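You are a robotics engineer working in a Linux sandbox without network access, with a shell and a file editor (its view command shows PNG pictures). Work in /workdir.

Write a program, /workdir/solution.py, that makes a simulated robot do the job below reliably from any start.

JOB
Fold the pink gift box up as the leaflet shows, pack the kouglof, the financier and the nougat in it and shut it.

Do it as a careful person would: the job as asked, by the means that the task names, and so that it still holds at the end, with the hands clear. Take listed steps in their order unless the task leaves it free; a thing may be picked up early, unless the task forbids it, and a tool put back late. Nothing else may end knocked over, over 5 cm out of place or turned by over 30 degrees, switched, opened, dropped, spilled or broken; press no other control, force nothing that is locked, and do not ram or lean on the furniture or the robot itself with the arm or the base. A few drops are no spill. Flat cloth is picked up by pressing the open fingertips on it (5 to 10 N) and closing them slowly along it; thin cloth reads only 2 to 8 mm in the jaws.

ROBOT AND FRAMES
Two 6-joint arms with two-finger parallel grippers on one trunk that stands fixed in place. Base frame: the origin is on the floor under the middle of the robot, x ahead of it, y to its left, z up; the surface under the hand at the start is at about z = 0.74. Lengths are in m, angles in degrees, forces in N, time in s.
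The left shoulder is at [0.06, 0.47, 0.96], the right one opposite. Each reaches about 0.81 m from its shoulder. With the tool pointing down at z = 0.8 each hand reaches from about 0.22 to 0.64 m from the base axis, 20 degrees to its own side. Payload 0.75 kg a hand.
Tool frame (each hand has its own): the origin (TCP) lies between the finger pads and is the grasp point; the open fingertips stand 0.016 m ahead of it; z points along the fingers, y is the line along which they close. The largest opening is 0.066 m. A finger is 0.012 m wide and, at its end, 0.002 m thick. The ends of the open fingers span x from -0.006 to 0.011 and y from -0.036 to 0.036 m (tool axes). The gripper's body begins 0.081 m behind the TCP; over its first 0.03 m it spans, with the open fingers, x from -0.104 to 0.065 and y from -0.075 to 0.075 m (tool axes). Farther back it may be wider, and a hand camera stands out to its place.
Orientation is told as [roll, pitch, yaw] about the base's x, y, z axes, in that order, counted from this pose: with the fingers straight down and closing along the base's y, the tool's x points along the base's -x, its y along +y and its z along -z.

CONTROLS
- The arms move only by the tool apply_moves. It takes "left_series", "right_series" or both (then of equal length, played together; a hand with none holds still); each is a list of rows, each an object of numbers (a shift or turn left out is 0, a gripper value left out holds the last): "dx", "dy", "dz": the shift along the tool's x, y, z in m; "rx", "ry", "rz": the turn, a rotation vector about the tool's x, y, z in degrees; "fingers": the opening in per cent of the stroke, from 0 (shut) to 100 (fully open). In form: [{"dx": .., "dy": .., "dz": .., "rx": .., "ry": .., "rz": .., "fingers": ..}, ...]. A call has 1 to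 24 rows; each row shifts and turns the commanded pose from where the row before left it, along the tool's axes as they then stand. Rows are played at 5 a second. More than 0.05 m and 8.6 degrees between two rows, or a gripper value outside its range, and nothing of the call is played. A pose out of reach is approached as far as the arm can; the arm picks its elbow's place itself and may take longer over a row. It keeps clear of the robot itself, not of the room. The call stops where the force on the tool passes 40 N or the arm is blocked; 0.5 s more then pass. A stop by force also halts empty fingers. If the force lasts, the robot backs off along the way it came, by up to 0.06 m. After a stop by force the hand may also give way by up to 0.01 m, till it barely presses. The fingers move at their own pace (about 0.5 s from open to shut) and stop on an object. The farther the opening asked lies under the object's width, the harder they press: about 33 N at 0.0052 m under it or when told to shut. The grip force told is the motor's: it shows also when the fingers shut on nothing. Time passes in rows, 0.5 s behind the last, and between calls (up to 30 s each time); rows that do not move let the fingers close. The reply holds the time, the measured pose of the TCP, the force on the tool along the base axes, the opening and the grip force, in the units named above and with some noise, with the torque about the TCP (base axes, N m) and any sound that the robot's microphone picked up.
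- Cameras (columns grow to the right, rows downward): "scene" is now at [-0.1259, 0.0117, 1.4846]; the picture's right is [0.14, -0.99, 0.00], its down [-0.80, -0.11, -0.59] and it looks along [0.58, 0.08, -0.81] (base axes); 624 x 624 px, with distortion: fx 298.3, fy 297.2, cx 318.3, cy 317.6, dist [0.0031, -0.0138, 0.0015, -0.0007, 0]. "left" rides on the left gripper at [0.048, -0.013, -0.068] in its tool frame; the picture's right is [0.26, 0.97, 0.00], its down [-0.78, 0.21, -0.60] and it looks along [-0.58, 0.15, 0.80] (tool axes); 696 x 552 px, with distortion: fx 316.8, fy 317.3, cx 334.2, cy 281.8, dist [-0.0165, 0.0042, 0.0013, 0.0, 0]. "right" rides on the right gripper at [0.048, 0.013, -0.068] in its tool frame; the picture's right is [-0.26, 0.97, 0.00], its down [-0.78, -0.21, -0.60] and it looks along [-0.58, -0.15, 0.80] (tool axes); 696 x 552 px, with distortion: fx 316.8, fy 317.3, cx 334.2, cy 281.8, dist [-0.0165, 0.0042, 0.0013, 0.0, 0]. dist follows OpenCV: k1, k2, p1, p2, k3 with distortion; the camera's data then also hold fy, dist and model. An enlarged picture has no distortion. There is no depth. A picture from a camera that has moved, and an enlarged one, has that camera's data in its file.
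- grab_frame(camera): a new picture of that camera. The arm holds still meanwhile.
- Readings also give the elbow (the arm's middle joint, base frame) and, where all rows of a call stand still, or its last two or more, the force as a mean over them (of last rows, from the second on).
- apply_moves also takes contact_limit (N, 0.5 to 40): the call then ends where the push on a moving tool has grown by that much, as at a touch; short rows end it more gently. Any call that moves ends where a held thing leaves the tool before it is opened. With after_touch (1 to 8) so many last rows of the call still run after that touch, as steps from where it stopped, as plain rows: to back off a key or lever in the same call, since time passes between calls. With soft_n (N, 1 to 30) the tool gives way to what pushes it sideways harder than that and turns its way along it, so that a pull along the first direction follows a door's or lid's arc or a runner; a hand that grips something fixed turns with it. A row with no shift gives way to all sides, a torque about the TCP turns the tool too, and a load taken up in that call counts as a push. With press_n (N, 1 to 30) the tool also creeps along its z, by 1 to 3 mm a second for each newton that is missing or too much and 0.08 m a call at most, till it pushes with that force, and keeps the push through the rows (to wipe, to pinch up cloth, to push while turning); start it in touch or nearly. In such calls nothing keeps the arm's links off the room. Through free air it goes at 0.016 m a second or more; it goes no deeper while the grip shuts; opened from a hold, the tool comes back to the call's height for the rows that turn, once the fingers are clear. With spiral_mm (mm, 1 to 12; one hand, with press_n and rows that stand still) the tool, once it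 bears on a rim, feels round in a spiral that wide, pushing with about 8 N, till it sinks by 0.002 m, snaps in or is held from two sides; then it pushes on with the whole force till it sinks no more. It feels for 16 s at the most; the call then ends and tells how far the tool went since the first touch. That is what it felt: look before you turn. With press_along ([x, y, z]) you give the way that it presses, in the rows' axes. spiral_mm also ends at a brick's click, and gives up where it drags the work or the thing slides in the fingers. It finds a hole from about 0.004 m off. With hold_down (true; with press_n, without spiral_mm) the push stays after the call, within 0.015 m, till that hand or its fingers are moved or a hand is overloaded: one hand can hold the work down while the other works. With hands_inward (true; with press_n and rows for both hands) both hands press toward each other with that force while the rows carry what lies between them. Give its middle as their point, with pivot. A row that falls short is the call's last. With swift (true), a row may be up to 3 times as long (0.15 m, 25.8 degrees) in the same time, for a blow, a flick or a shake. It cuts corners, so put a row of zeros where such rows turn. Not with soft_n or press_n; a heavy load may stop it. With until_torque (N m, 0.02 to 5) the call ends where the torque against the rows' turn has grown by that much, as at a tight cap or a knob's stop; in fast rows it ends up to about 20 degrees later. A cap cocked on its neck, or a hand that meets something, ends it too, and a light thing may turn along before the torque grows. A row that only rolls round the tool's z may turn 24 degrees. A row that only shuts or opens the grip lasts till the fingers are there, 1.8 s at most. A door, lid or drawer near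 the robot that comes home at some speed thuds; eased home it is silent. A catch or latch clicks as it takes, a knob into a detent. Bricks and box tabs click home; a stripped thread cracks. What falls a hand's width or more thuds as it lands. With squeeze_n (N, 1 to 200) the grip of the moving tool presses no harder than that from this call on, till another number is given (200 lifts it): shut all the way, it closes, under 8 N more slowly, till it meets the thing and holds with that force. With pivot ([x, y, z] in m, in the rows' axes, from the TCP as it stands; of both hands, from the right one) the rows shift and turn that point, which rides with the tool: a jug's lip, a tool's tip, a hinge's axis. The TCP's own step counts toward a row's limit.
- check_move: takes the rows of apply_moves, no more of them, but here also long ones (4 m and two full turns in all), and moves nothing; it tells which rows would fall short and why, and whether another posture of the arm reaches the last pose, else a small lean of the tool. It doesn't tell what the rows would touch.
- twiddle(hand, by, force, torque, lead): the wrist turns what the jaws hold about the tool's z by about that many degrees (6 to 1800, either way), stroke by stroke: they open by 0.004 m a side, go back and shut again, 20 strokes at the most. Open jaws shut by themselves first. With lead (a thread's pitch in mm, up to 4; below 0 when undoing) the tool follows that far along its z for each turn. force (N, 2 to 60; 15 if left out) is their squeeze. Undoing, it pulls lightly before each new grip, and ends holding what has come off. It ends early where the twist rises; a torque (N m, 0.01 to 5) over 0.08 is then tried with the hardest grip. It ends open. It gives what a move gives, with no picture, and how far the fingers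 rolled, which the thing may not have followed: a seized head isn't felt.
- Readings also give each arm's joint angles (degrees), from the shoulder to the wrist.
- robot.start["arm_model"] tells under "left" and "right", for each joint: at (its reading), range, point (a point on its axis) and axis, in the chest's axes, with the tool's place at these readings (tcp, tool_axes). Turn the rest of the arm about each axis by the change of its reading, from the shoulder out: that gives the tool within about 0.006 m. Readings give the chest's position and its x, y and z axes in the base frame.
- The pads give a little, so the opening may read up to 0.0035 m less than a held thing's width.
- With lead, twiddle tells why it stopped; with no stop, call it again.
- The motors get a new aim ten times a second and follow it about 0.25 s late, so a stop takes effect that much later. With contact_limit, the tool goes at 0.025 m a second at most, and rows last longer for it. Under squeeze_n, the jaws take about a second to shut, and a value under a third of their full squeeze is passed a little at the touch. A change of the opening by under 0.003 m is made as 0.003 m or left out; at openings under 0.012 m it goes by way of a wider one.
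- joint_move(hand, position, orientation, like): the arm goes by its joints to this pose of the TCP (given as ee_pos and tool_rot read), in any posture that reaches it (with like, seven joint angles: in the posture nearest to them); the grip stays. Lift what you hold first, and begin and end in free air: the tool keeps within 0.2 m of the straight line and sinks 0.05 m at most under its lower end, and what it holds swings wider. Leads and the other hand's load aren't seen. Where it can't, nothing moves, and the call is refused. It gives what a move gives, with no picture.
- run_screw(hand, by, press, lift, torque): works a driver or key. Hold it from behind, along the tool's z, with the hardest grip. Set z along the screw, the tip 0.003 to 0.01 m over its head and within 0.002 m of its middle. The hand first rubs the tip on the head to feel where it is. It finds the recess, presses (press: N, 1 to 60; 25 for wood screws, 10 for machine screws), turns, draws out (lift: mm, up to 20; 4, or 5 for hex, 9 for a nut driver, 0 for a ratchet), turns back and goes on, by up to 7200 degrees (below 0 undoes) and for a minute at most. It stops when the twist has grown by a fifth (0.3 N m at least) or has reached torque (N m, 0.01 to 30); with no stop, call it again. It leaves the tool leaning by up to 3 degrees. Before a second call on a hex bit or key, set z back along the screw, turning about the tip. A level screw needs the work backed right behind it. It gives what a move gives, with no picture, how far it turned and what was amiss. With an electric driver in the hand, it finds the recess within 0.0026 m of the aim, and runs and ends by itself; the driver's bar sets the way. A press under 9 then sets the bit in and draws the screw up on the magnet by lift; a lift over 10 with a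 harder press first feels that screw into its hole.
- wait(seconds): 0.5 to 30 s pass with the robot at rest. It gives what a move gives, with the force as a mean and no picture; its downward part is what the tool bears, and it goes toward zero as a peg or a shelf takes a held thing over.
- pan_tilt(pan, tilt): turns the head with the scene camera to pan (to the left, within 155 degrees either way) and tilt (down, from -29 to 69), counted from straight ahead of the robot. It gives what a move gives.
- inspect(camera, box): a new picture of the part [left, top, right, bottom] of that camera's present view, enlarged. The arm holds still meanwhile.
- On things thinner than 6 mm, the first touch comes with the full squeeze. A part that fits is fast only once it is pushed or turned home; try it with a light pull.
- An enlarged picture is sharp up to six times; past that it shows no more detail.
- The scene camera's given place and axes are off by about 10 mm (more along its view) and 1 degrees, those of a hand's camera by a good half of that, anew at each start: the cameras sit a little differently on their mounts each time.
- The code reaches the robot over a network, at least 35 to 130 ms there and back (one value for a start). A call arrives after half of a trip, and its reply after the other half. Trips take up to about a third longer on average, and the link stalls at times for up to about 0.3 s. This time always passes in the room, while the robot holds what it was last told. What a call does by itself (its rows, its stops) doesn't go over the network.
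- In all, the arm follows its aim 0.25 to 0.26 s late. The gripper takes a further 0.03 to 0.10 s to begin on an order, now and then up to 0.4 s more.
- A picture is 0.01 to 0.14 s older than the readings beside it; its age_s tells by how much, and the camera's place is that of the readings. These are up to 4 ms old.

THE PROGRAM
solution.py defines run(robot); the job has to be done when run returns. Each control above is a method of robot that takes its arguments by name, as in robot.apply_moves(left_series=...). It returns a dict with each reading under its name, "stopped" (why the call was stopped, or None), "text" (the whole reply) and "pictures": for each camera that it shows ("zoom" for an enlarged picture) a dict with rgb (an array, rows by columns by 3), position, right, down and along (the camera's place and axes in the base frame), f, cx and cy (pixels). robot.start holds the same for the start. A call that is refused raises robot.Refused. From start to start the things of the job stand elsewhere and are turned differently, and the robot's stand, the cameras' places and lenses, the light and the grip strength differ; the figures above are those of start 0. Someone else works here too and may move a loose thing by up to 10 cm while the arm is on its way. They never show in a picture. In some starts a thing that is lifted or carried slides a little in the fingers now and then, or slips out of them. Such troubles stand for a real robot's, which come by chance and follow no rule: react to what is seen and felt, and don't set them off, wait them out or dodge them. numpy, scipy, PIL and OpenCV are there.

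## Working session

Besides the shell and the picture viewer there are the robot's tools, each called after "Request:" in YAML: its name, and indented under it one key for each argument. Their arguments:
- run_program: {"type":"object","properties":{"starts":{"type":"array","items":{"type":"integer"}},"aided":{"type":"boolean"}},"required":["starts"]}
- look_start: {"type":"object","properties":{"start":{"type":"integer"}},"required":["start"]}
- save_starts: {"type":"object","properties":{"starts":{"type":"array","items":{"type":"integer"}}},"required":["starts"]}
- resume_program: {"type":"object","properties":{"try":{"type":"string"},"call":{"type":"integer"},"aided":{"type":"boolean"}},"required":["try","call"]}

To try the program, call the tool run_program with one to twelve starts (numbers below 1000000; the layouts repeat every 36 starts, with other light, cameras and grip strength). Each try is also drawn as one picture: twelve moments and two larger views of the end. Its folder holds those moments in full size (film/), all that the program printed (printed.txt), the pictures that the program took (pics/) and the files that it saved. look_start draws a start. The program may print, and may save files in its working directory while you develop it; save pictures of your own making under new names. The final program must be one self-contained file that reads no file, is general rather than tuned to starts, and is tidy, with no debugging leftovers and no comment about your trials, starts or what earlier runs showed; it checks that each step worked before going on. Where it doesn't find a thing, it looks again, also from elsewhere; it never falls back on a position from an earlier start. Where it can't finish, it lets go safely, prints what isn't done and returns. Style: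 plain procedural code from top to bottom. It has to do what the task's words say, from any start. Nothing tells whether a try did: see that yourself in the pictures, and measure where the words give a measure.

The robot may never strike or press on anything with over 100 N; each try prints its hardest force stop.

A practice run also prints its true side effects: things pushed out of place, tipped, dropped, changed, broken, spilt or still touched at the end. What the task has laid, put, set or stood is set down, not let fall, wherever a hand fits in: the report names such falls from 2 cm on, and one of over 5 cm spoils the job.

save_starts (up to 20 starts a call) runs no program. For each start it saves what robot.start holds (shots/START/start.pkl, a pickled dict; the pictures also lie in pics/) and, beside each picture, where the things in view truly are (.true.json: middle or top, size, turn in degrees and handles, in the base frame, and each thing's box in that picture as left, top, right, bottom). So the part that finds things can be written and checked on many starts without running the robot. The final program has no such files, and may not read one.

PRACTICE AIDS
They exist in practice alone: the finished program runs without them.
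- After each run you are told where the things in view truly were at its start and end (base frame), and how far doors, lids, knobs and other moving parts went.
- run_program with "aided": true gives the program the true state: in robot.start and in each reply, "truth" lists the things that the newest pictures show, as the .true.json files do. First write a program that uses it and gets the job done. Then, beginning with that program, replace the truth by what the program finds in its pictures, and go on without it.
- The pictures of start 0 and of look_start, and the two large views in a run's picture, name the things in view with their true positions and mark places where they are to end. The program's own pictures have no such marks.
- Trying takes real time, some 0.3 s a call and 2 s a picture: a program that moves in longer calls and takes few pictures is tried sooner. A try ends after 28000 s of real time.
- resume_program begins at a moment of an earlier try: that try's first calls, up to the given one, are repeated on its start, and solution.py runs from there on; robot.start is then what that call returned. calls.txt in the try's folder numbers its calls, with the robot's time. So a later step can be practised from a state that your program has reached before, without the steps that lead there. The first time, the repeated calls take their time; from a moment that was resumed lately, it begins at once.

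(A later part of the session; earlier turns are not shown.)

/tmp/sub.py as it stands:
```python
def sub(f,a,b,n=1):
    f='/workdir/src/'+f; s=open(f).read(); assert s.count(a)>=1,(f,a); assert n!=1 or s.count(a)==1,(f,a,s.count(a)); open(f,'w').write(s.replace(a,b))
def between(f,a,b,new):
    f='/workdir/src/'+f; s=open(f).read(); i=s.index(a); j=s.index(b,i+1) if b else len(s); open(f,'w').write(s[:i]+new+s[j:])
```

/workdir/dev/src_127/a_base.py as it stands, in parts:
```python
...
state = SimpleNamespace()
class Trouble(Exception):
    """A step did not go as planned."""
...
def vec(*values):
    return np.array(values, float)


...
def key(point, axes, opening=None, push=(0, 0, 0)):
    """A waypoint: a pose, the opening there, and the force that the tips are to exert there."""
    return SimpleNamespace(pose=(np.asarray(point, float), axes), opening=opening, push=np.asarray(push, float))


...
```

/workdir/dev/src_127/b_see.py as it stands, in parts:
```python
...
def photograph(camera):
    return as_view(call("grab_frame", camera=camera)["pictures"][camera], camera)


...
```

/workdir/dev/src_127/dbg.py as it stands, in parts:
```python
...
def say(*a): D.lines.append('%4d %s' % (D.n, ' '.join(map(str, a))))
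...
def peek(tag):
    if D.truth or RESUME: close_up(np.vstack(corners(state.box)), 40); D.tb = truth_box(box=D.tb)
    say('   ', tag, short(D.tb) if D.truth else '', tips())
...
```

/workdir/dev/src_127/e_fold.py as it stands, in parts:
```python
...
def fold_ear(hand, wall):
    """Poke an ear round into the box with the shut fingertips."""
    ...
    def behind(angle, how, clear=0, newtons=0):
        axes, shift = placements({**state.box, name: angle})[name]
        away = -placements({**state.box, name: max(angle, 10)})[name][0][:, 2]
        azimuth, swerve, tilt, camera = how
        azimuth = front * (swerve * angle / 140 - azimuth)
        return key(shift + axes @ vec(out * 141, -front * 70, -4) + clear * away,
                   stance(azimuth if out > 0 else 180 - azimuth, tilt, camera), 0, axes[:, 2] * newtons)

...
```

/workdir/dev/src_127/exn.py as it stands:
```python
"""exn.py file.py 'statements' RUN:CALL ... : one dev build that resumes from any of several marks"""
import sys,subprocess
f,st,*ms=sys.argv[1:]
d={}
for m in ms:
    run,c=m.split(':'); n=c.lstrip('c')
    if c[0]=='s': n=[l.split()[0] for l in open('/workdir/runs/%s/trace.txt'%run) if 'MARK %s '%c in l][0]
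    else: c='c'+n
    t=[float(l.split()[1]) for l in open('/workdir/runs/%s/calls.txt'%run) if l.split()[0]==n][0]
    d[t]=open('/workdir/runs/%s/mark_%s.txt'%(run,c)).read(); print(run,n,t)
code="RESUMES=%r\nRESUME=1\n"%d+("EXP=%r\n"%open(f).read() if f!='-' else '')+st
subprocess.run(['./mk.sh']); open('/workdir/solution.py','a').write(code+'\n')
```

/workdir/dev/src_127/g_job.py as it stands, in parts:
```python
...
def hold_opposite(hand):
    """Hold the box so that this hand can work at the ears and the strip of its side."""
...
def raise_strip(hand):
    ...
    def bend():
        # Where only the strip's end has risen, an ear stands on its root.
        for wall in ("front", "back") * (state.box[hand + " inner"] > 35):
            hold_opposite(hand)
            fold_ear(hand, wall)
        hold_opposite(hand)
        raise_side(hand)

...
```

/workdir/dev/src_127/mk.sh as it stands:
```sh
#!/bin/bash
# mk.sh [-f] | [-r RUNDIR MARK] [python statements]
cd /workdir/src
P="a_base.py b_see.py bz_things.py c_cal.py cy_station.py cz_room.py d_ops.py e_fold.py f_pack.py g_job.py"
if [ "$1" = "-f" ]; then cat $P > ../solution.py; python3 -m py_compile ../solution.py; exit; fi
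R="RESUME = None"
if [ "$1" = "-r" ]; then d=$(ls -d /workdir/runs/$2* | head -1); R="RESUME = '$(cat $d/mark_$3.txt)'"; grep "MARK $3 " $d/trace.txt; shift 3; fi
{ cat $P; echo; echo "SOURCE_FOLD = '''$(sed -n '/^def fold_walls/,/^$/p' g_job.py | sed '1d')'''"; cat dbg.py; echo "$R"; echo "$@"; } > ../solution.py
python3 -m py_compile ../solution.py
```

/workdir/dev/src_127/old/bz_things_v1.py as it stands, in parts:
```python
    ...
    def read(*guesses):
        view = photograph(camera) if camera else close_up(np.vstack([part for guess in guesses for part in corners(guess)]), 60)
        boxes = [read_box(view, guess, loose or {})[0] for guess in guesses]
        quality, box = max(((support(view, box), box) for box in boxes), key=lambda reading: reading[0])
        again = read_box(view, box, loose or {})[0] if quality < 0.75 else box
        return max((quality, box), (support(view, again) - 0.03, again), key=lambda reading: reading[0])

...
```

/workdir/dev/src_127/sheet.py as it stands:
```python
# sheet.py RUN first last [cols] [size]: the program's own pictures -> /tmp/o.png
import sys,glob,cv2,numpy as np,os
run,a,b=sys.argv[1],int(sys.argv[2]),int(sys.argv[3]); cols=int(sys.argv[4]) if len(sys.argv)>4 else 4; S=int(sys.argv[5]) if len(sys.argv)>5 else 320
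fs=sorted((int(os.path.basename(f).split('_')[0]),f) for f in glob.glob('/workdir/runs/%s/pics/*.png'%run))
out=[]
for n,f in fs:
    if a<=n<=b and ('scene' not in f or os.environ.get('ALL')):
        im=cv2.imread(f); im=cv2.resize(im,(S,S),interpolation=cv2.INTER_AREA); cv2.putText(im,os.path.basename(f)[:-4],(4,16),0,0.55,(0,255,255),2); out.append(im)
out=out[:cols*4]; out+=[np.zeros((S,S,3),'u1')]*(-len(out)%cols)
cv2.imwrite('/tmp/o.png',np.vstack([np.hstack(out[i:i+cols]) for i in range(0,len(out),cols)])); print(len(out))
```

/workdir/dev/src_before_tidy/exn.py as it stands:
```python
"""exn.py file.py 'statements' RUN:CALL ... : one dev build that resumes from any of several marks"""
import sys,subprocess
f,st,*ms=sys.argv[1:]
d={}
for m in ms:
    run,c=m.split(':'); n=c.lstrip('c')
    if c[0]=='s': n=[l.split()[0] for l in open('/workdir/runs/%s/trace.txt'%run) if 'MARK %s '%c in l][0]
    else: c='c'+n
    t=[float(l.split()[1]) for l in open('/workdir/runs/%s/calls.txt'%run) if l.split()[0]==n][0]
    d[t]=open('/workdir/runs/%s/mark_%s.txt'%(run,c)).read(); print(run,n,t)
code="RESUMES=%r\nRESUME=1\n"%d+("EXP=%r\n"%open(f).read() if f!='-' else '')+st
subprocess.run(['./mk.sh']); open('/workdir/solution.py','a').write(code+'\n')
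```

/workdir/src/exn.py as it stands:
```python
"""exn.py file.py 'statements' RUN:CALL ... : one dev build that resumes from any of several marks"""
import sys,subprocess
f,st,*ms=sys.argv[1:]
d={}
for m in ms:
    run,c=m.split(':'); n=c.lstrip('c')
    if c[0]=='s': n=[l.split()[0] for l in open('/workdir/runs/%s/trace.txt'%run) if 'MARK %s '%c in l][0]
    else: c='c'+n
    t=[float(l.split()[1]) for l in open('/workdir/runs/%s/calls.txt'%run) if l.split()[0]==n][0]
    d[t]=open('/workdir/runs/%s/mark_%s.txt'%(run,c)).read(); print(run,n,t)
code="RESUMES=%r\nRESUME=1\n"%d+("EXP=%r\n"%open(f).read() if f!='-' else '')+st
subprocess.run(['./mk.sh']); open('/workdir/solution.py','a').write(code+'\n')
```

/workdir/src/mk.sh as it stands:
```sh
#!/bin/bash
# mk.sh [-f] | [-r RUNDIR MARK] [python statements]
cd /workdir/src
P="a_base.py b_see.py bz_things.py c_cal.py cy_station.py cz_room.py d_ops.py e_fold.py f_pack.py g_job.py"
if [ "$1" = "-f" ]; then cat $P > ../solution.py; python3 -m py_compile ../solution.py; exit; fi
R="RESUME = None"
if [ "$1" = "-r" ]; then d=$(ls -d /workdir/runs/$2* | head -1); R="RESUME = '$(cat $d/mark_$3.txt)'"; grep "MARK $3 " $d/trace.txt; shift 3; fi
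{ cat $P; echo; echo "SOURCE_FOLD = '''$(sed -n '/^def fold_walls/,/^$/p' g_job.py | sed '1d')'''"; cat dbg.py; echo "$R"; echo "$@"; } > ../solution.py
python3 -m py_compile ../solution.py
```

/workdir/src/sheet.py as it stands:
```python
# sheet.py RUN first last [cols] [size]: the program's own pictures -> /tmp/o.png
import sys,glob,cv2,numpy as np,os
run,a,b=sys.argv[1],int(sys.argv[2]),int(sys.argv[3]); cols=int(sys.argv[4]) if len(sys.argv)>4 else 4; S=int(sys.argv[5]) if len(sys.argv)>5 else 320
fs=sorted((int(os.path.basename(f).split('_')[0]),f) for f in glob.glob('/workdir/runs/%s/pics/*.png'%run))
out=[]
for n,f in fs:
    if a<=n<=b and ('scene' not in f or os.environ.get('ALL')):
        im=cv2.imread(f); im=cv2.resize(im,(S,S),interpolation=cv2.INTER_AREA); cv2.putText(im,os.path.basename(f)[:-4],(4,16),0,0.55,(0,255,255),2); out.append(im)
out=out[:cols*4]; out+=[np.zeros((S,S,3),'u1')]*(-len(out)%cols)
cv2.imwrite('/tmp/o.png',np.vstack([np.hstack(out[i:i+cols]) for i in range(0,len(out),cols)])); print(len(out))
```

```bash
cd /workdir/src; python3 - <<'E'
exec(open('/tmp/sub.py').read())
sub('g_job.py','''        # Where only the strip's end has risen, an ear stands on its root.
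        for wall in ("front", "back") * (state.box[hand + " inner"] > 35):
            hold_opposite(hand)
            fold_ear(hand, wall)
''','''        # Where only the strip's end has risen, an ear stands on its root.
        if state.box[hand + " inner"] > 35:
            for wall in ("front", "back"):
                hold_opposite(hand)
                fold_ear(hand, wall)
''')
E
python3 evo.py 127; for d in ../runs/127_*; do grep "MARK s5\|MARK end" $d/trace.txt | tr '\n' ' '; echo; grep -A4 "fold_ear right back" $d/trace.txt | grep "plan\|peak" | cut -c1-170; done; cat dry.py
```

```text
127_start47 ff 84/18 ferf 83/82 ferb 83/81
127_start48 STOP ff 87/17 ferf 84/80 ferf 84/78 ferb 84/76
127_start50 ff 86/19 ferf 85/84 ferb 85/81
127_start56 ff 85/18 ferf 83/81 ferb 83/77 ferb 88/77 ferb 84/81
127_start58 ff 84/17 ferf 82/80 ferb 82/77
127_start60 ff 85/17 ferf 84/80 ferb 84/74 ferb 89/74
127_start63 ff 87/18 ferf 85/83 ferf 85/78 ferb 85/76 ferb 89/76
127_start65 ff 83/0 ff 82/18 ferf 78/82 ferb 78/78
 287 MARK s5 call 287 clock 473.5 real 565  334 MARK end call 334 clock 570.2 real 684 
 331     peak (364 140 -92) back 75 rbe 144 l[-30 -34 3 e 0 0 1 F 1 2 26 g0] r[82 34 26 e 0 6 2 F 2 -2 1 g0]
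 341 MARK s5 call 341 clock 531.4 real 609  402 MARK end call 402 clock 647.4 real 760 
 399     peak (373 142 -91) back 77 rbe 138 l[-30 -33 3 e 0 -1 1 F 0 2 25 g0] r[83 33 25 e 2 6 1 F 1 -3 1 g0]
 298 MARK s5 call 298 clock 478.3 real 566  346 MARK end call 346 clock 580.5 real 697 
 343     peak (359 139 -93) back 77 rbe 146 l[-30 -34 6 e 0 -0 2 F 1 3 21 g0] r[81 34 27 e -1 8 4 F 4 -3 1 g0]
 297 MARK s5 call 297 clock 453.7 real 548  415 MARK end call 415 clock 668.9 real 820 
 342     peak (375 164 -86) back 96 lid -8 rbe 27 rw 13 l[-36 -29 4 e -5 5 1 F -4 3 30 g0] r[106 74 25 e 24 46 1 F 15 1 5 g0]
 366     plan r (10,25,40,240) | box 4
 372     peak (370 166 -88) back 92 lid -9 rbe 45 rw 31 l[-34 -32 4 e -4 4 1 F -2 3 27 g0] r[103 63 22 e 21 37 0 F 10 1 2 g0]
 412     peak (364 203 -92) front 81 back 75 rbe 143 l[-30 -34 4 e 1 1 -0 F 3 2 25 g0] r[82 33 27 e 1 6 3 F 3 -2 1 g0]
 327 MARK s5 call 327 clock 500.7 real 592  379 MARK end call 379 clock 594.6 real 702 
 376     peak (367 204 -92) back 71 rbe 143 l[-31 -36 4 e -1 -2 -0 F -1 0 22 g0] r[82 37 29 e 1 9 5 F 3 -2 2 g0]
 315 MARK s5 call 315 clock 506.5 real 599  390 MARK end call 390 clock 660.2 real 784 
 359     peak (356 224 -87) back 96 lid -5 rbe 28 rw 11 l[-37 -29 6 e -7 4 2 F -6 0 27 g0] r[104 77 24 e 22 49 0 F 14 2 1 g0]
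 387     peak (346 219 -92) back 78 rbe 143 l[-30 -34 5 e 0 1 2 F 1 2 19 g0] r[79 31 24 e -3 6 3 F 2 -2 1 g0]
 329 MARK s5 call 329 clock 508.5 real 595  432 MARK end call 432 clock 704.0 real 837 
 403     peak (365 148 -87) back 104 rbe 9 rw 14 l[-36 -31 4 e -6 4 1 F -3 4 30 g0] r[106 74 30 e 24 48 7 F 17 0 7 g0]
 429     peak (353 143 -94) back 77 rbe 145 l[-29 -35 4 e 1 0 0 F 2 4 23 g0] r[81 32 23 e -1 8 2 F 3 -2 1 g0]
 341 MARK s5 call 341 clock 542.8 real 649  387 MARK end call 387 clock 633.5 real 764 
 384     peak (365 179 -94) back 73 rbe 143 l[-29 -34 4 e 1 -1 0 F 1 1 23 g0] r[81 34 29 e -1 4 2 F 4 -2 2 g0]
# kinematic dry run of ../solution.py over layouts.  usage: dry.py "starts"
import sys,os,json,glob
os.chdir('/tmp'); exec(open('/workdir/solution.py').read())
def layout(s):
    T={}
    if s>=100:
        x,y,w=SYN[s-100]; a=vec(cos(w+90),sin(w+90))*.08; SLATE[s]=(435,670) if s%2 else (485,620)
        return {'pink gift box':dict(centre=(.33+.03*(s%3),.28),yaw=-100+12*(s%4)),'financier':dict(centre=(x/1e3,y/1e3),yaw=w),'kouglof':dict(centre=vec(x,y)/1e3+a,yaw=w),'nougat':dict(centre=vec(x,y)/1e3-a,yaw=w)}
    for f in glob.glob('/workdir/shots/%d/pics/*.true.json'%s):
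        for t in json.load(open(f))['things']: T[t['name']]=t
    return T
SLATE={0:(435,670),1:(485,470),2:(435,450),3:(485,620),4:(435,520),5:(535,520),6:(435,490),7:(385,520),8:(535,550),9:(435,620),10:(385,520),11:(485,620),12:(435,520),13:(535,670),14:(435,570),15:(435,620),16:(485,670),17:(385,520),18:(435,670),19:(435,670)}
SYN=[(400,-140,0),(350,-70,90),(430,-110,45),(430,-110,135),(340,-150,20),(340,-130,140),(480,-70,70),(560,-120,100),(330,-300,30),(560,-260,150)]
def fplay(paths,**o):
    for h,rows in paths.items():
        for r in rows:
            if not reachable(h,r.pose): raise Trouble('%s unreachable %s in %s q %s'%(h,np.round(r.pose[0]),D.stack,np.round(inverse(h,r.pose))))
        a=state.arms[h]; a.aim,a.push,a.opening=r.pose,r.push,r.opening
        if D.stack and _inspect.stack(0)[2].function=='move':
            m=np.min([margins(h,k,np.zeros((1,3)),22,False) for k in rows[::2]],axis=0); bad=' '.join('%s %.0f'%(n,v) for n,v in zip(MN,m) if v<1 and n!='table')
            if bad: say('    move',h[0],_inspect.stack(0)[3].function,bad)
_play=fplay; nop=lambda *a,**k:None
actual=lambda h:state.arms[h].aim; force=lambda h:-state.arms[h].push; anchor=settle=insist=look=_rest=nop; D.dry=True
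gap=lambda h:{'pack':50}.get(D.stack[-1] if D.stack else '',3)
def lean(h,n): move(h,key(state.arms[h].aim[0],state.arms[h].aim[1],None,Z*(2-n)))
def level(h,w,edge,reach,shove): arrive(h,w((edge+5,8),86,OPEN,1)); return 87,0
_tu=tip_up
def tip_up(*a):
    global gap
    g=gap; gap=lambda h:60
    try:_tu(*a)
    finally: gap=g
_look=look
_ch=click_home
def click_home(h): _ch(h); state.clicks+=1
def look_at_lid(): clear_hands(); state.box.update(lid=88,flap=90)
def begin(r): state.arms={h:SimpleNamespace(offset=np.zeros(6),aim=park_key(h).pose,opening=OPEN,push=np.zeros(3),idle=0,held_at=0) for h in HANDS}; state.holds={}; state.carrying=False; state.reading={}; state.clicks=0; state.station=state.wish=None; state.locked=set(); state.standing=set(); state.bad_places=[]; state.choices=[]; state.bad_choices=[]; state.robot=SimpleNamespace(Refused=KeyError)
def calibrate(h):
    if h=='left': b=T['pink gift box']; state.box=flat_box(b['centre'][0]*1000,b['centre'][1]*1000,b['yaw'])
    survey_poses(h,8)
def survey_table():
    f=T['financier']; c=vec(*f['centre'][:2],0)*1000+Z*745; sx,sy=SLATE[S]
    state.dish=np.r_[filled(c,118,270,f['yaw']),filled(c+20*Z,64,216,f['yaw'])]; state.leaflet=sx+190
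    state.fixtures=np.r_[filled(vec(sx,sy-52,745),310,84,0),[(state.leaflet+.2*z,y,TABLE+z) for y in range(sy-680,sy-200,15) for z in range(0,281,20)]]; state.obstacles=np.r_[state.fixtures,state.dish]
def find_cake(n):
    return state.cakes.setdefault(n,SimpleNamespace(foot=vec(*T[n]['centre'][:2],0)*1000+Z*DISH_TOP,yaw=T[n]['yaw']))
def hover_over(n):
    a,b=plan_cake(n); c=box_points(); note('right','take tilt %.0f'%np.degrees(np.arccos(-a.pose[1][2,2])),[a],c,12,5); note('right','give',[b],c,12,3); travel('right',backed(a,0,50)); return a,b
print=lambda *a:say('PRINT',*a)
for S in eval(sys.argv[1]):
    T=layout(S)
    if 'slate platter' in T: SLATE[S]=tuple(int(round(x*1000)) for x in T['slate platter']['centre'][:2])
    D.lines=[]; D.stack=[]; t0=time.time(); run(SimpleNamespace(Refused=KeyError)); out=[]; op=''
    for l in D.lines:
        l=' '.join(l.split()[1:]); w=l.split()[0]
        if w in('slide','carry'): out.append(w[0]+l[l.index('['):].replace('.','').replace(' ',',')); op=w
        elif w in('plan','move') or w=='PRINT' and 'END' not in l:
            x='%s:%s'%(op,l.replace('plan ','') if os.environ.get('V') or w!='plan' else l.split()[1]+('T' if 'travel' in l else '')+l.split('|')[1])
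            if x not in out: out.append(x)
        elif w not in('pressed','grip','==','PRINT'): op=l.replace('left','l').replace('right','r').replace(' ','.')
    _print(S,*out,'(%.0fs)'%(time.time()-t0),sep=' ; ',flush=True)
```

```bash
cd /workdir/src; grep -m1 "fold_ear right back" ../runs/127_start{56,60,63}/trace.txt; cat > /tmp/x.py <<'E'
_mv=move
_ea=easiest
def easiest(*a,**k):
    r=_ea(*a,**k); say('how',r,'ear',state.box['right back ear'],state.box['back'],state.box['lid'],state.box['right wing']); return r
def move(hand,*keys,**o):
    if len(keys)>15:
        peek('start')
        for i in range(0,12,2):
            _mv(hand,*keys[i:i+2],**o); peek('k%d'%i)
            if i in (0,4,8): photograph('right')
        raise Trouble('stop')
    _mv(hand,*keys,**o)
fold_ear('right','back')
E
python3 exn.py /tmp/x.py "QUIET=2500; D.trace=set()" 127_start60:$(grep -m1 "fold_ear right back" ../runs/127_start60/trace.txt | awk '{print $1}')
```

```text
../runs/127_start56/trace.txt: 335 fold_ear right back
../runs/127_start60/trace.txt: 351 fold_ear right back
../runs/127_start63/trace.txt: 395 fold_ear right back
127_start60 351 577.3
```

Request:
resume_program:
  try: "127_start60"
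  call: 351
  aided: true

```text
start 60: the program ran to its end; ended at 612 s after 29 calls; force stops 0; side effects: none; picture: runs/128_start60/film.png
truly, at the start (base frame, m): pink gift box middle [0.268, 0.226, 0.741], turned -104.0 degrees; kouglof middle [0.431, -0.071, 0.755], turned 126.0 degrees; pink gift box inside top [0.272, 0.225, 0.743], turned -104.0 degrees; financier middle [0.366, -0.118, 0.753], turned 126.0 degrees; nougat middle [0.301, -0.164, 0.754], turned 126.0 degrees; pink gift box back wall middle [0.346, 0.206, 0.741], turned to -0.0 degrees (shut 90.0, open 0.0); pink gift box lid middle [0.423, 0.186, 0.741], turned to -0.0 degrees (shut 90.0, open 0.0); pink gift box left back ear middle [0.376, 0.329, 0.741], turned to 0.0 degrees (shut 90.0, open 0.0); pink gift box left lid wing middle [0.452, 0.3, 0.741], turned to 0.0 degrees (shut 90.0, open 0.0); gold cake dish middle [0.366, -0.118, 0.744], turned 126.0 degrees; pink gift box left outer wall middle [0.302, 0.359, 0.741], turned to -0.0 degrees (shut 90.0, open 0.0); pink gift box tuck flap middle [0.495, 0.167, 0.741], turned to -0.0 degrees (shut 90.0, open 0.0); pink gift box left wall top middle [0.31, 0.39, 0.741], turned to -0.0 degrees (shut 90.0, open 0.0); pink gift box right back ear middle [0.313, 0.083, 0.741], turned to 0.0 degrees (shut 90.0, open 0.0); pink gift box right lid wing middle [0.393, 0.071, 0.741], turned to 0.0 degrees (shut 90.0, open 0.0); pink gift box front wall middle [0.19, 0.246, 0.741], turned to 0.0 degrees (shut 90.0, open 0.0)
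truly, at the end (base frame, m): pink gift box middle [0.346, 0.213, 0.741], turned -94.0 degrees; kouglof middle [0.431, -0.071, 0.755], turned 126.0 degrees; pink gift box inside top [0.35, 0.212, 0.743], turned -94.0 degrees; financier middle [0.366, -0.118, 0.753], turned 126.0 degrees; nougat middle [0.301, -0.164, 0.754], turned 126.0 degrees; pink gift box left lid wing middle [0.42, 0.326, 0.848], turned to 0.1 degrees (shut 90.0, open 0.0); pink gift box left front ear middle [0.291, 0.344, 0.767], turned to -11.0 degrees (shut 90.0, open 0.0); twine spool middle [0.315, -0.34, 0.757], turned 180.0 degrees; pink gift box left inner wall middle [0.36, 0.412, 0.751], turned to 20.5 degrees (shut 90.0, open 0.0); pink gift box left wall top middle [0.358, 0.382, 0.742], turned to -0.0 degrees (shut 90.0, open 0.0); pink gift box tuck flap middle [0.428, 0.207, 0.921], turned to 6.8 degrees (shut 90.0, open 0.0); pink gift box left outer wall middle [0.355, 0.35, 0.742], turned to 0.1 degrees (shut 90.0, open 0.0); pink gift box left back ear middle [0.416, 0.333, 0.769], turned to -26.3 degrees (shut 90.0, open 0.0); pink gift box lid middle [0.411, 0.208, 0.848], turned to -14.6 degrees (shut 90.0, open 0.0); twine spool middle [0.435, -0.34, 0.757], turned 180.0 degrees; pink gift box front wall middle [0.287, 0.217, 0.769], turned to 73.7 degrees (shut 90.0, open 0.0)
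truly, parts that move: pink gift box back wall turns from 90 (shut) to 0 (open) degrees: -0 at the start, -0 to 152.8 on the way, 89.2 at the end; pink gift box lid turns from 90 (shut) to 0 (open) degrees: -0 at the start, -46.4 to 47.3 on the way, -14.6 at the end; pink gift box left back ear turns from 90 (shut) to 0 (open) degrees: 0 at the start, -51.3 to 0.1 on the way, -26.3 at the end; pink gift box left lid wing turns from 90 (shut) to 0 (open) degrees: 0 at the start, 0 to 0.4 on the way, 0.1 at the end; pink gift box left outer wall turns from 90 (shut) to 0 (open) degrees: -0 at the start, -0.1 to 0.1 on the way, 0.1 at the end; pink gift box tuck flap turns from 90 (shut) to 0 (open) degrees: -0 at the start, -5.7 to 42.4 on the way, 6.8 at the end; pink gift box left wall top turns from 90 (shut) to 0 (open) degrees: -0 at the start, -0.3 to 0.6 on the way, -0 at the end; pink gift box right back ear turns from 90 (shut) to 0 (open) degrees: 0 at the start, -51.3 to 27.1 on the way, 3.4 at the end
fold_ear right back
how (10, 25, 40, 240) ear -26.958790875048813 80.2543410540361 -11.326354859249541 0.0
    start (346 212 -94) front 74 back 84 lid -11 flap 6 lfe -11 lbe -26 li 21 rfe 90 rbe -26 ri 20 l[-30 -34 5 e 1 -1 2 F 0 0 24 g0] r[138 93 13 e 0 1 -0 F 5 -4 1 g0]
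    k0 (346 212 -94) rbe -10 l[-30 -34 5 e 1 -1 2 F -0 0 24 g0] r[142 71 13 e 3 4 -5 F -4 5 -3 g0]
    k2 (346 212 -94) rbe 7 l[-30 -34 5 e 1 -1 2 F 0 -1 24 g0] r[141 57 14 e -0 0 -5 F -4 5 -3 g0]
    k4 (346 212 -94) back 91 rbe 18 l[-30 -34 5 e 1 -1 2 F 0 -0 25 g0] r[139 48 17 e -2 0 -4 F -4 3 -1 g0]
    k6 (346 212 -94) back 96 rbe 27 l[-30 -34 5 e 1 -1 2 F -0 0 25 g0] r[137 41 19 e -1 3 -3 F -3 5 -3 g0]
    k8 (346 212 -94) lid -15 rw 4 l[-30 -34 5 e 1 -1 2 F 0 -0 25 g0] r[136 41 22 e 4 11 -2 F -3 6 -2 g0]
    k10 (346 212 -94)  l[-30 -35 5 e 1 -1 2 F 1 -0 24 g0] r[131 43 23 e 7 19 -2 F 4 3 -2 g0]
#372 NOT DONE stage 5 stop
```

```bash
cd /workdir/src; python3 sheet.py 128_start60 0 2000 4 450
```

```text
12
```

View /tmp/o.png

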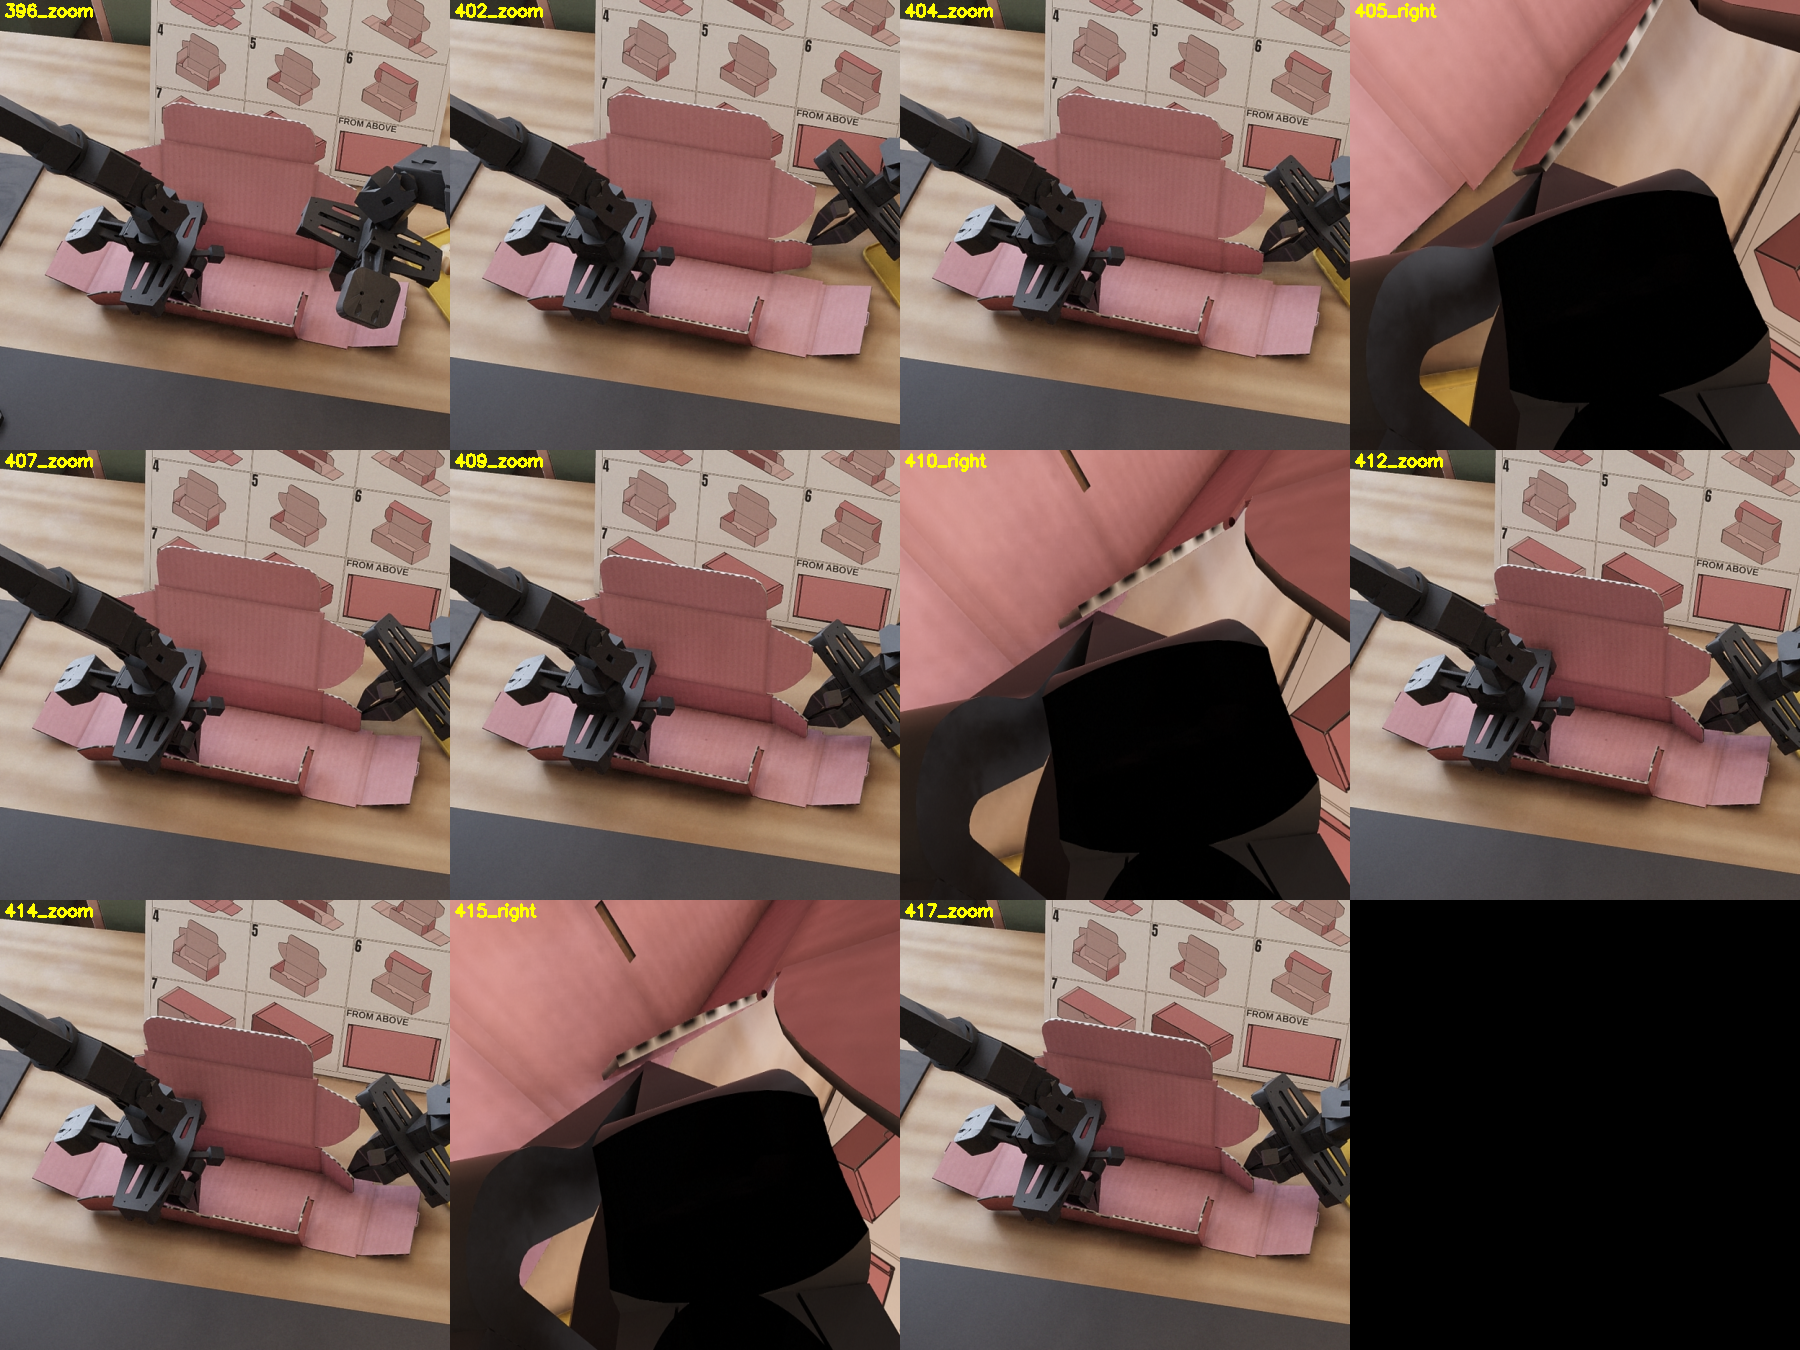

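```bash
cd /workdir/src; python3 - <<'E'
exec(open('/tmp/sub.py').read())
sub('e_fold.py','''        return key(shift + axes @ vec(out * 141, -front * 70, -4) + clear * away,''','''        rise = np.interp(angle, (-5, 40, 70, 140), (0, 14, 14, -3)) * (wall == "back")
        return key(shift + axes @ vec(out * 141, -front * (70 + rise), -4) + clear * away,''')
E
cat > /tmp/x.py <<'E'
_mv=move
_ea=easiest
def easiest(*a,**k):
    r=(10,25,40,240); say('how',r,'ear',state.box['right back ear'],state.box['back'],state.box['lid'],state.box['right wing']); return r
def move(hand,*keys,**o):
    if len(keys)>15:
        for i in range(0,len(keys),3):
            _mv(hand,*keys[i:i+3],**o); peek('k%d'%i)
        return
    _mv(hand,*keys,**o)
fold_ear('right','back')
E
python3 exn.py /tmp/x.py "QUIET=1500; D.trace=set()" 127_start60:351 127_start63:395 127_start56:335
```

```text
127_start60 351 577.3
127_start63 395 626.2
127_start56 335 519.5
```

Request:
resume_program:
  try: "127_start60"
  call: 351
  aided: true

```text
start 60: the program ran to its end; ended at 612 s after 24 calls; force stops 0; side effects: wj parcel is still touched; picture: runs/129_start60/film.png
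truly, at the start (base frame, m): pink gift box middle [0.268, 0.226, 0.741], turned -104.0 degrees; kouglof middle [0.431, -0.071, 0.755], turned 126.0 degrees; pink gift box inside top [0.272, 0.225, 0.743], turned -104.0 degrees; financier middle [0.366, -0.118, 0.753], turned 126.0 degrees; nougat middle [0.301, -0.164, 0.754], turned 126.0 degrees; pink gift box back wall middle [0.346, 0.206, 0.741], turned to -0.0 degrees (shut 90.0, open 0.0); pink gift box lid middle [0.423, 0.186, 0.741], turned to -0.0 degrees (shut 90.0, open 0.0); pink gift box left back ear middle [0.376, 0.329, 0.741], turned to 0.0 degrees (shut 90.0, open 0.0); pink gift box left lid wing middle [0.452, 0.3, 0.741], turned to 0.0 degrees (shut 90.0, open 0.0); gold cake dish middle [0.366, -0.118, 0.744], turned 126.0 degrees; pink gift box left outer wall middle [0.302, 0.359, 0.741], turned to -0.0 degrees (shut 90.0, open 0.0); pink gift box tuck flap middle [0.495, 0.167, 0.741], turned to -0.0 degrees (shut 90.0, open 0.0); pink gift box left wall top middle [0.31, 0.39, 0.741], turned to -0.0 degrees (shut 90.0, open 0.0); pink gift box right back ear middle [0.313, 0.083, 0.741], turned to 0.0 degrees (shut 90.0, open 0.0); pink gift box right lid wing middle [0.393, 0.071, 0.741], turned to 0.0 degrees (shut 90.0, open 0.0); pink gift box front wall middle [0.19, 0.246, 0.741], turned to 0.0 degrees (shut 90.0, open 0.0)
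truly, at the end (base frame, m): pink gift box middle [0.343, 0.216, 0.741], turned -94.0 degrees; kouglof middle [0.431, -0.071, 0.755], turned 126.0 degrees; pink gift box inside top [0.347, 0.215, 0.743], turned -94.0 degrees; financier middle [0.366, -0.118, 0.753], turned 126.0 degrees; nougat middle [0.301, -0.164, 0.754], turned 126.0 degrees; pink gift box front wall middle [0.283, 0.22, 0.769], turned to 73.7 degrees (shut 90.0, open 0.0); pink gift box right lid wing middle [0.404, 0.093, 0.847], turned to -1.3 degrees (shut 90.0, open 0.0); pink gift box right back ear middle [0.383, 0.085, 0.769], turned to 7.3 degrees (shut 90.0, open 0.0); pink gift box right inner wall middle [0.329, 0.017, 0.752], turned to 20.3 degrees (shut 90.0, open 0.0); pink gift box back wall middle [0.395, 0.212, 0.771], turned to 88.8 degrees (shut 90.0, open 0.0); pink gift box right wall top middle [0.331, 0.046, 0.742], turned to 0.5 degrees (shut 90.0, open 0.0); pink gift box left front ear middle [0.288, 0.347, 0.767], turned to -11.0 degrees (shut 90.0, open 0.0); pink gift box right outer wall middle [0.333, 0.079, 0.741], turned to -0.0 degrees (shut 90.0, open 0.0); pink gift box left outer wall middle [0.352, 0.353, 0.742], turned to 0.1 degrees (shut 90.0, open 0.0); pink gift box right front ear middle [0.298, 0.114, 0.774], turned to 90.5 degrees (shut 90.0, open 0.0); pink gift box left back ear middle [0.413, 0.336, 0.769], turned to -26.3 degrees (shut 90.0, open 0.0)
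truly, parts that move: pink gift box back wall turns from 90 (shut) to 0 (open) degrees: -0 at the start, -0 to 96.2 on the way, 88.8 at the end; pink gift box lid turns from 90 (shut) to 0 (open) degrees: -0 at the start, -14.9 to -0 on the way, -14.5 at the end; pink gift box left back ear turns from 90 (shut) to 0 (open) degrees: 0 at the start, -26.3 to 0 on the way, -26.3 at the end; pink gift box left lid wing turns from 90 (shut) to 0 (open) degrees: 0 at the start, 0 to 0 on the way, 0 at the end; pink gift box left outer wall turns from 90 (shut) to 0 (open) degrees: -0 at the start, -0 to 0.1 on the way, 0.1 at the end; pink gift box tuck flap turns from 90 (shut) to 0 (open) degrees: -0 at the start, -0 to -0 on the way, -0 at the end; pink gift box left wall top turns from 90 (shut) to 0 (open) degrees: -0 at the start, -0 to -0 on the way, -0 at the end; pink gift box right back ear turns from 90 (shut) to 0 (open) degrees: 0 at the start, -26.3 to 32.7 on the way, 7.3 at the end
fold_ear right back
how (10, 25, 40, 240) ear -26.958790875048813 80.2543410540361 -11.326354859249541 0.0
    k0 (346 212 -94) front 74 back 84 lid -11 flap 6 lfe -11 lbe -26 li 21 rfe 90 ri 20 l[-30 -34 5 e 1 -1 2 F 1 -0 25 g0] r[143 63 14 e 2 1 -6 F -4 4 -4 g0]
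    k3 (346 212 -94) back 90 rbe 19 l[-30 -34 5 e 1 -1 2 F -0 -1 25 g0] r[140 47 25 e -1 -1 -4 F -4 4 -2 g0]
    k6 (346 212 -94) back 95 rbe 33 l[-30 -34 5 e 1 -1 2 F 0 -0 25 g0] r[133 38 35 e -2 2 -2 F -3 4 -3 g0]
    k9 (346 212 -94)  l[-30 -34 5 e 1 -1 2 F -0 -2 24 g0] r[126 42 40 e 3 16 1 F 0 4 -1 g0]
    k12 (346 212 -94)  l[-30 -35 5 e 1 -1 2 F 1 -1 25 g0] r[118 48 39 e 8 27 5 F 6 3 2 g0]
    k15 (349 216 -91) rbe 24 rw -5 l[-32 -33 5 e -2 1 1 F -2 0 25 g0] r[109 61 34 e 14 40 5 F 14 1 5 g0]
    k18 (353 220 -89) lid -15 rw -12 l[-34 -31 5 e -4 2 1 F -3 1 23 g0] r[99 76 30 e 18 48 8 F 17 -2 9 g0]
    peak (353 221 -88)  l[-35 -31 5 e -4 2 1 F -5 1 26 g0] r[98 76 30 e 17 49 8 F 17 1 7 g0]
    look (343 216 -94) back 89 rbe 7 rw -1 | q 0.96
```

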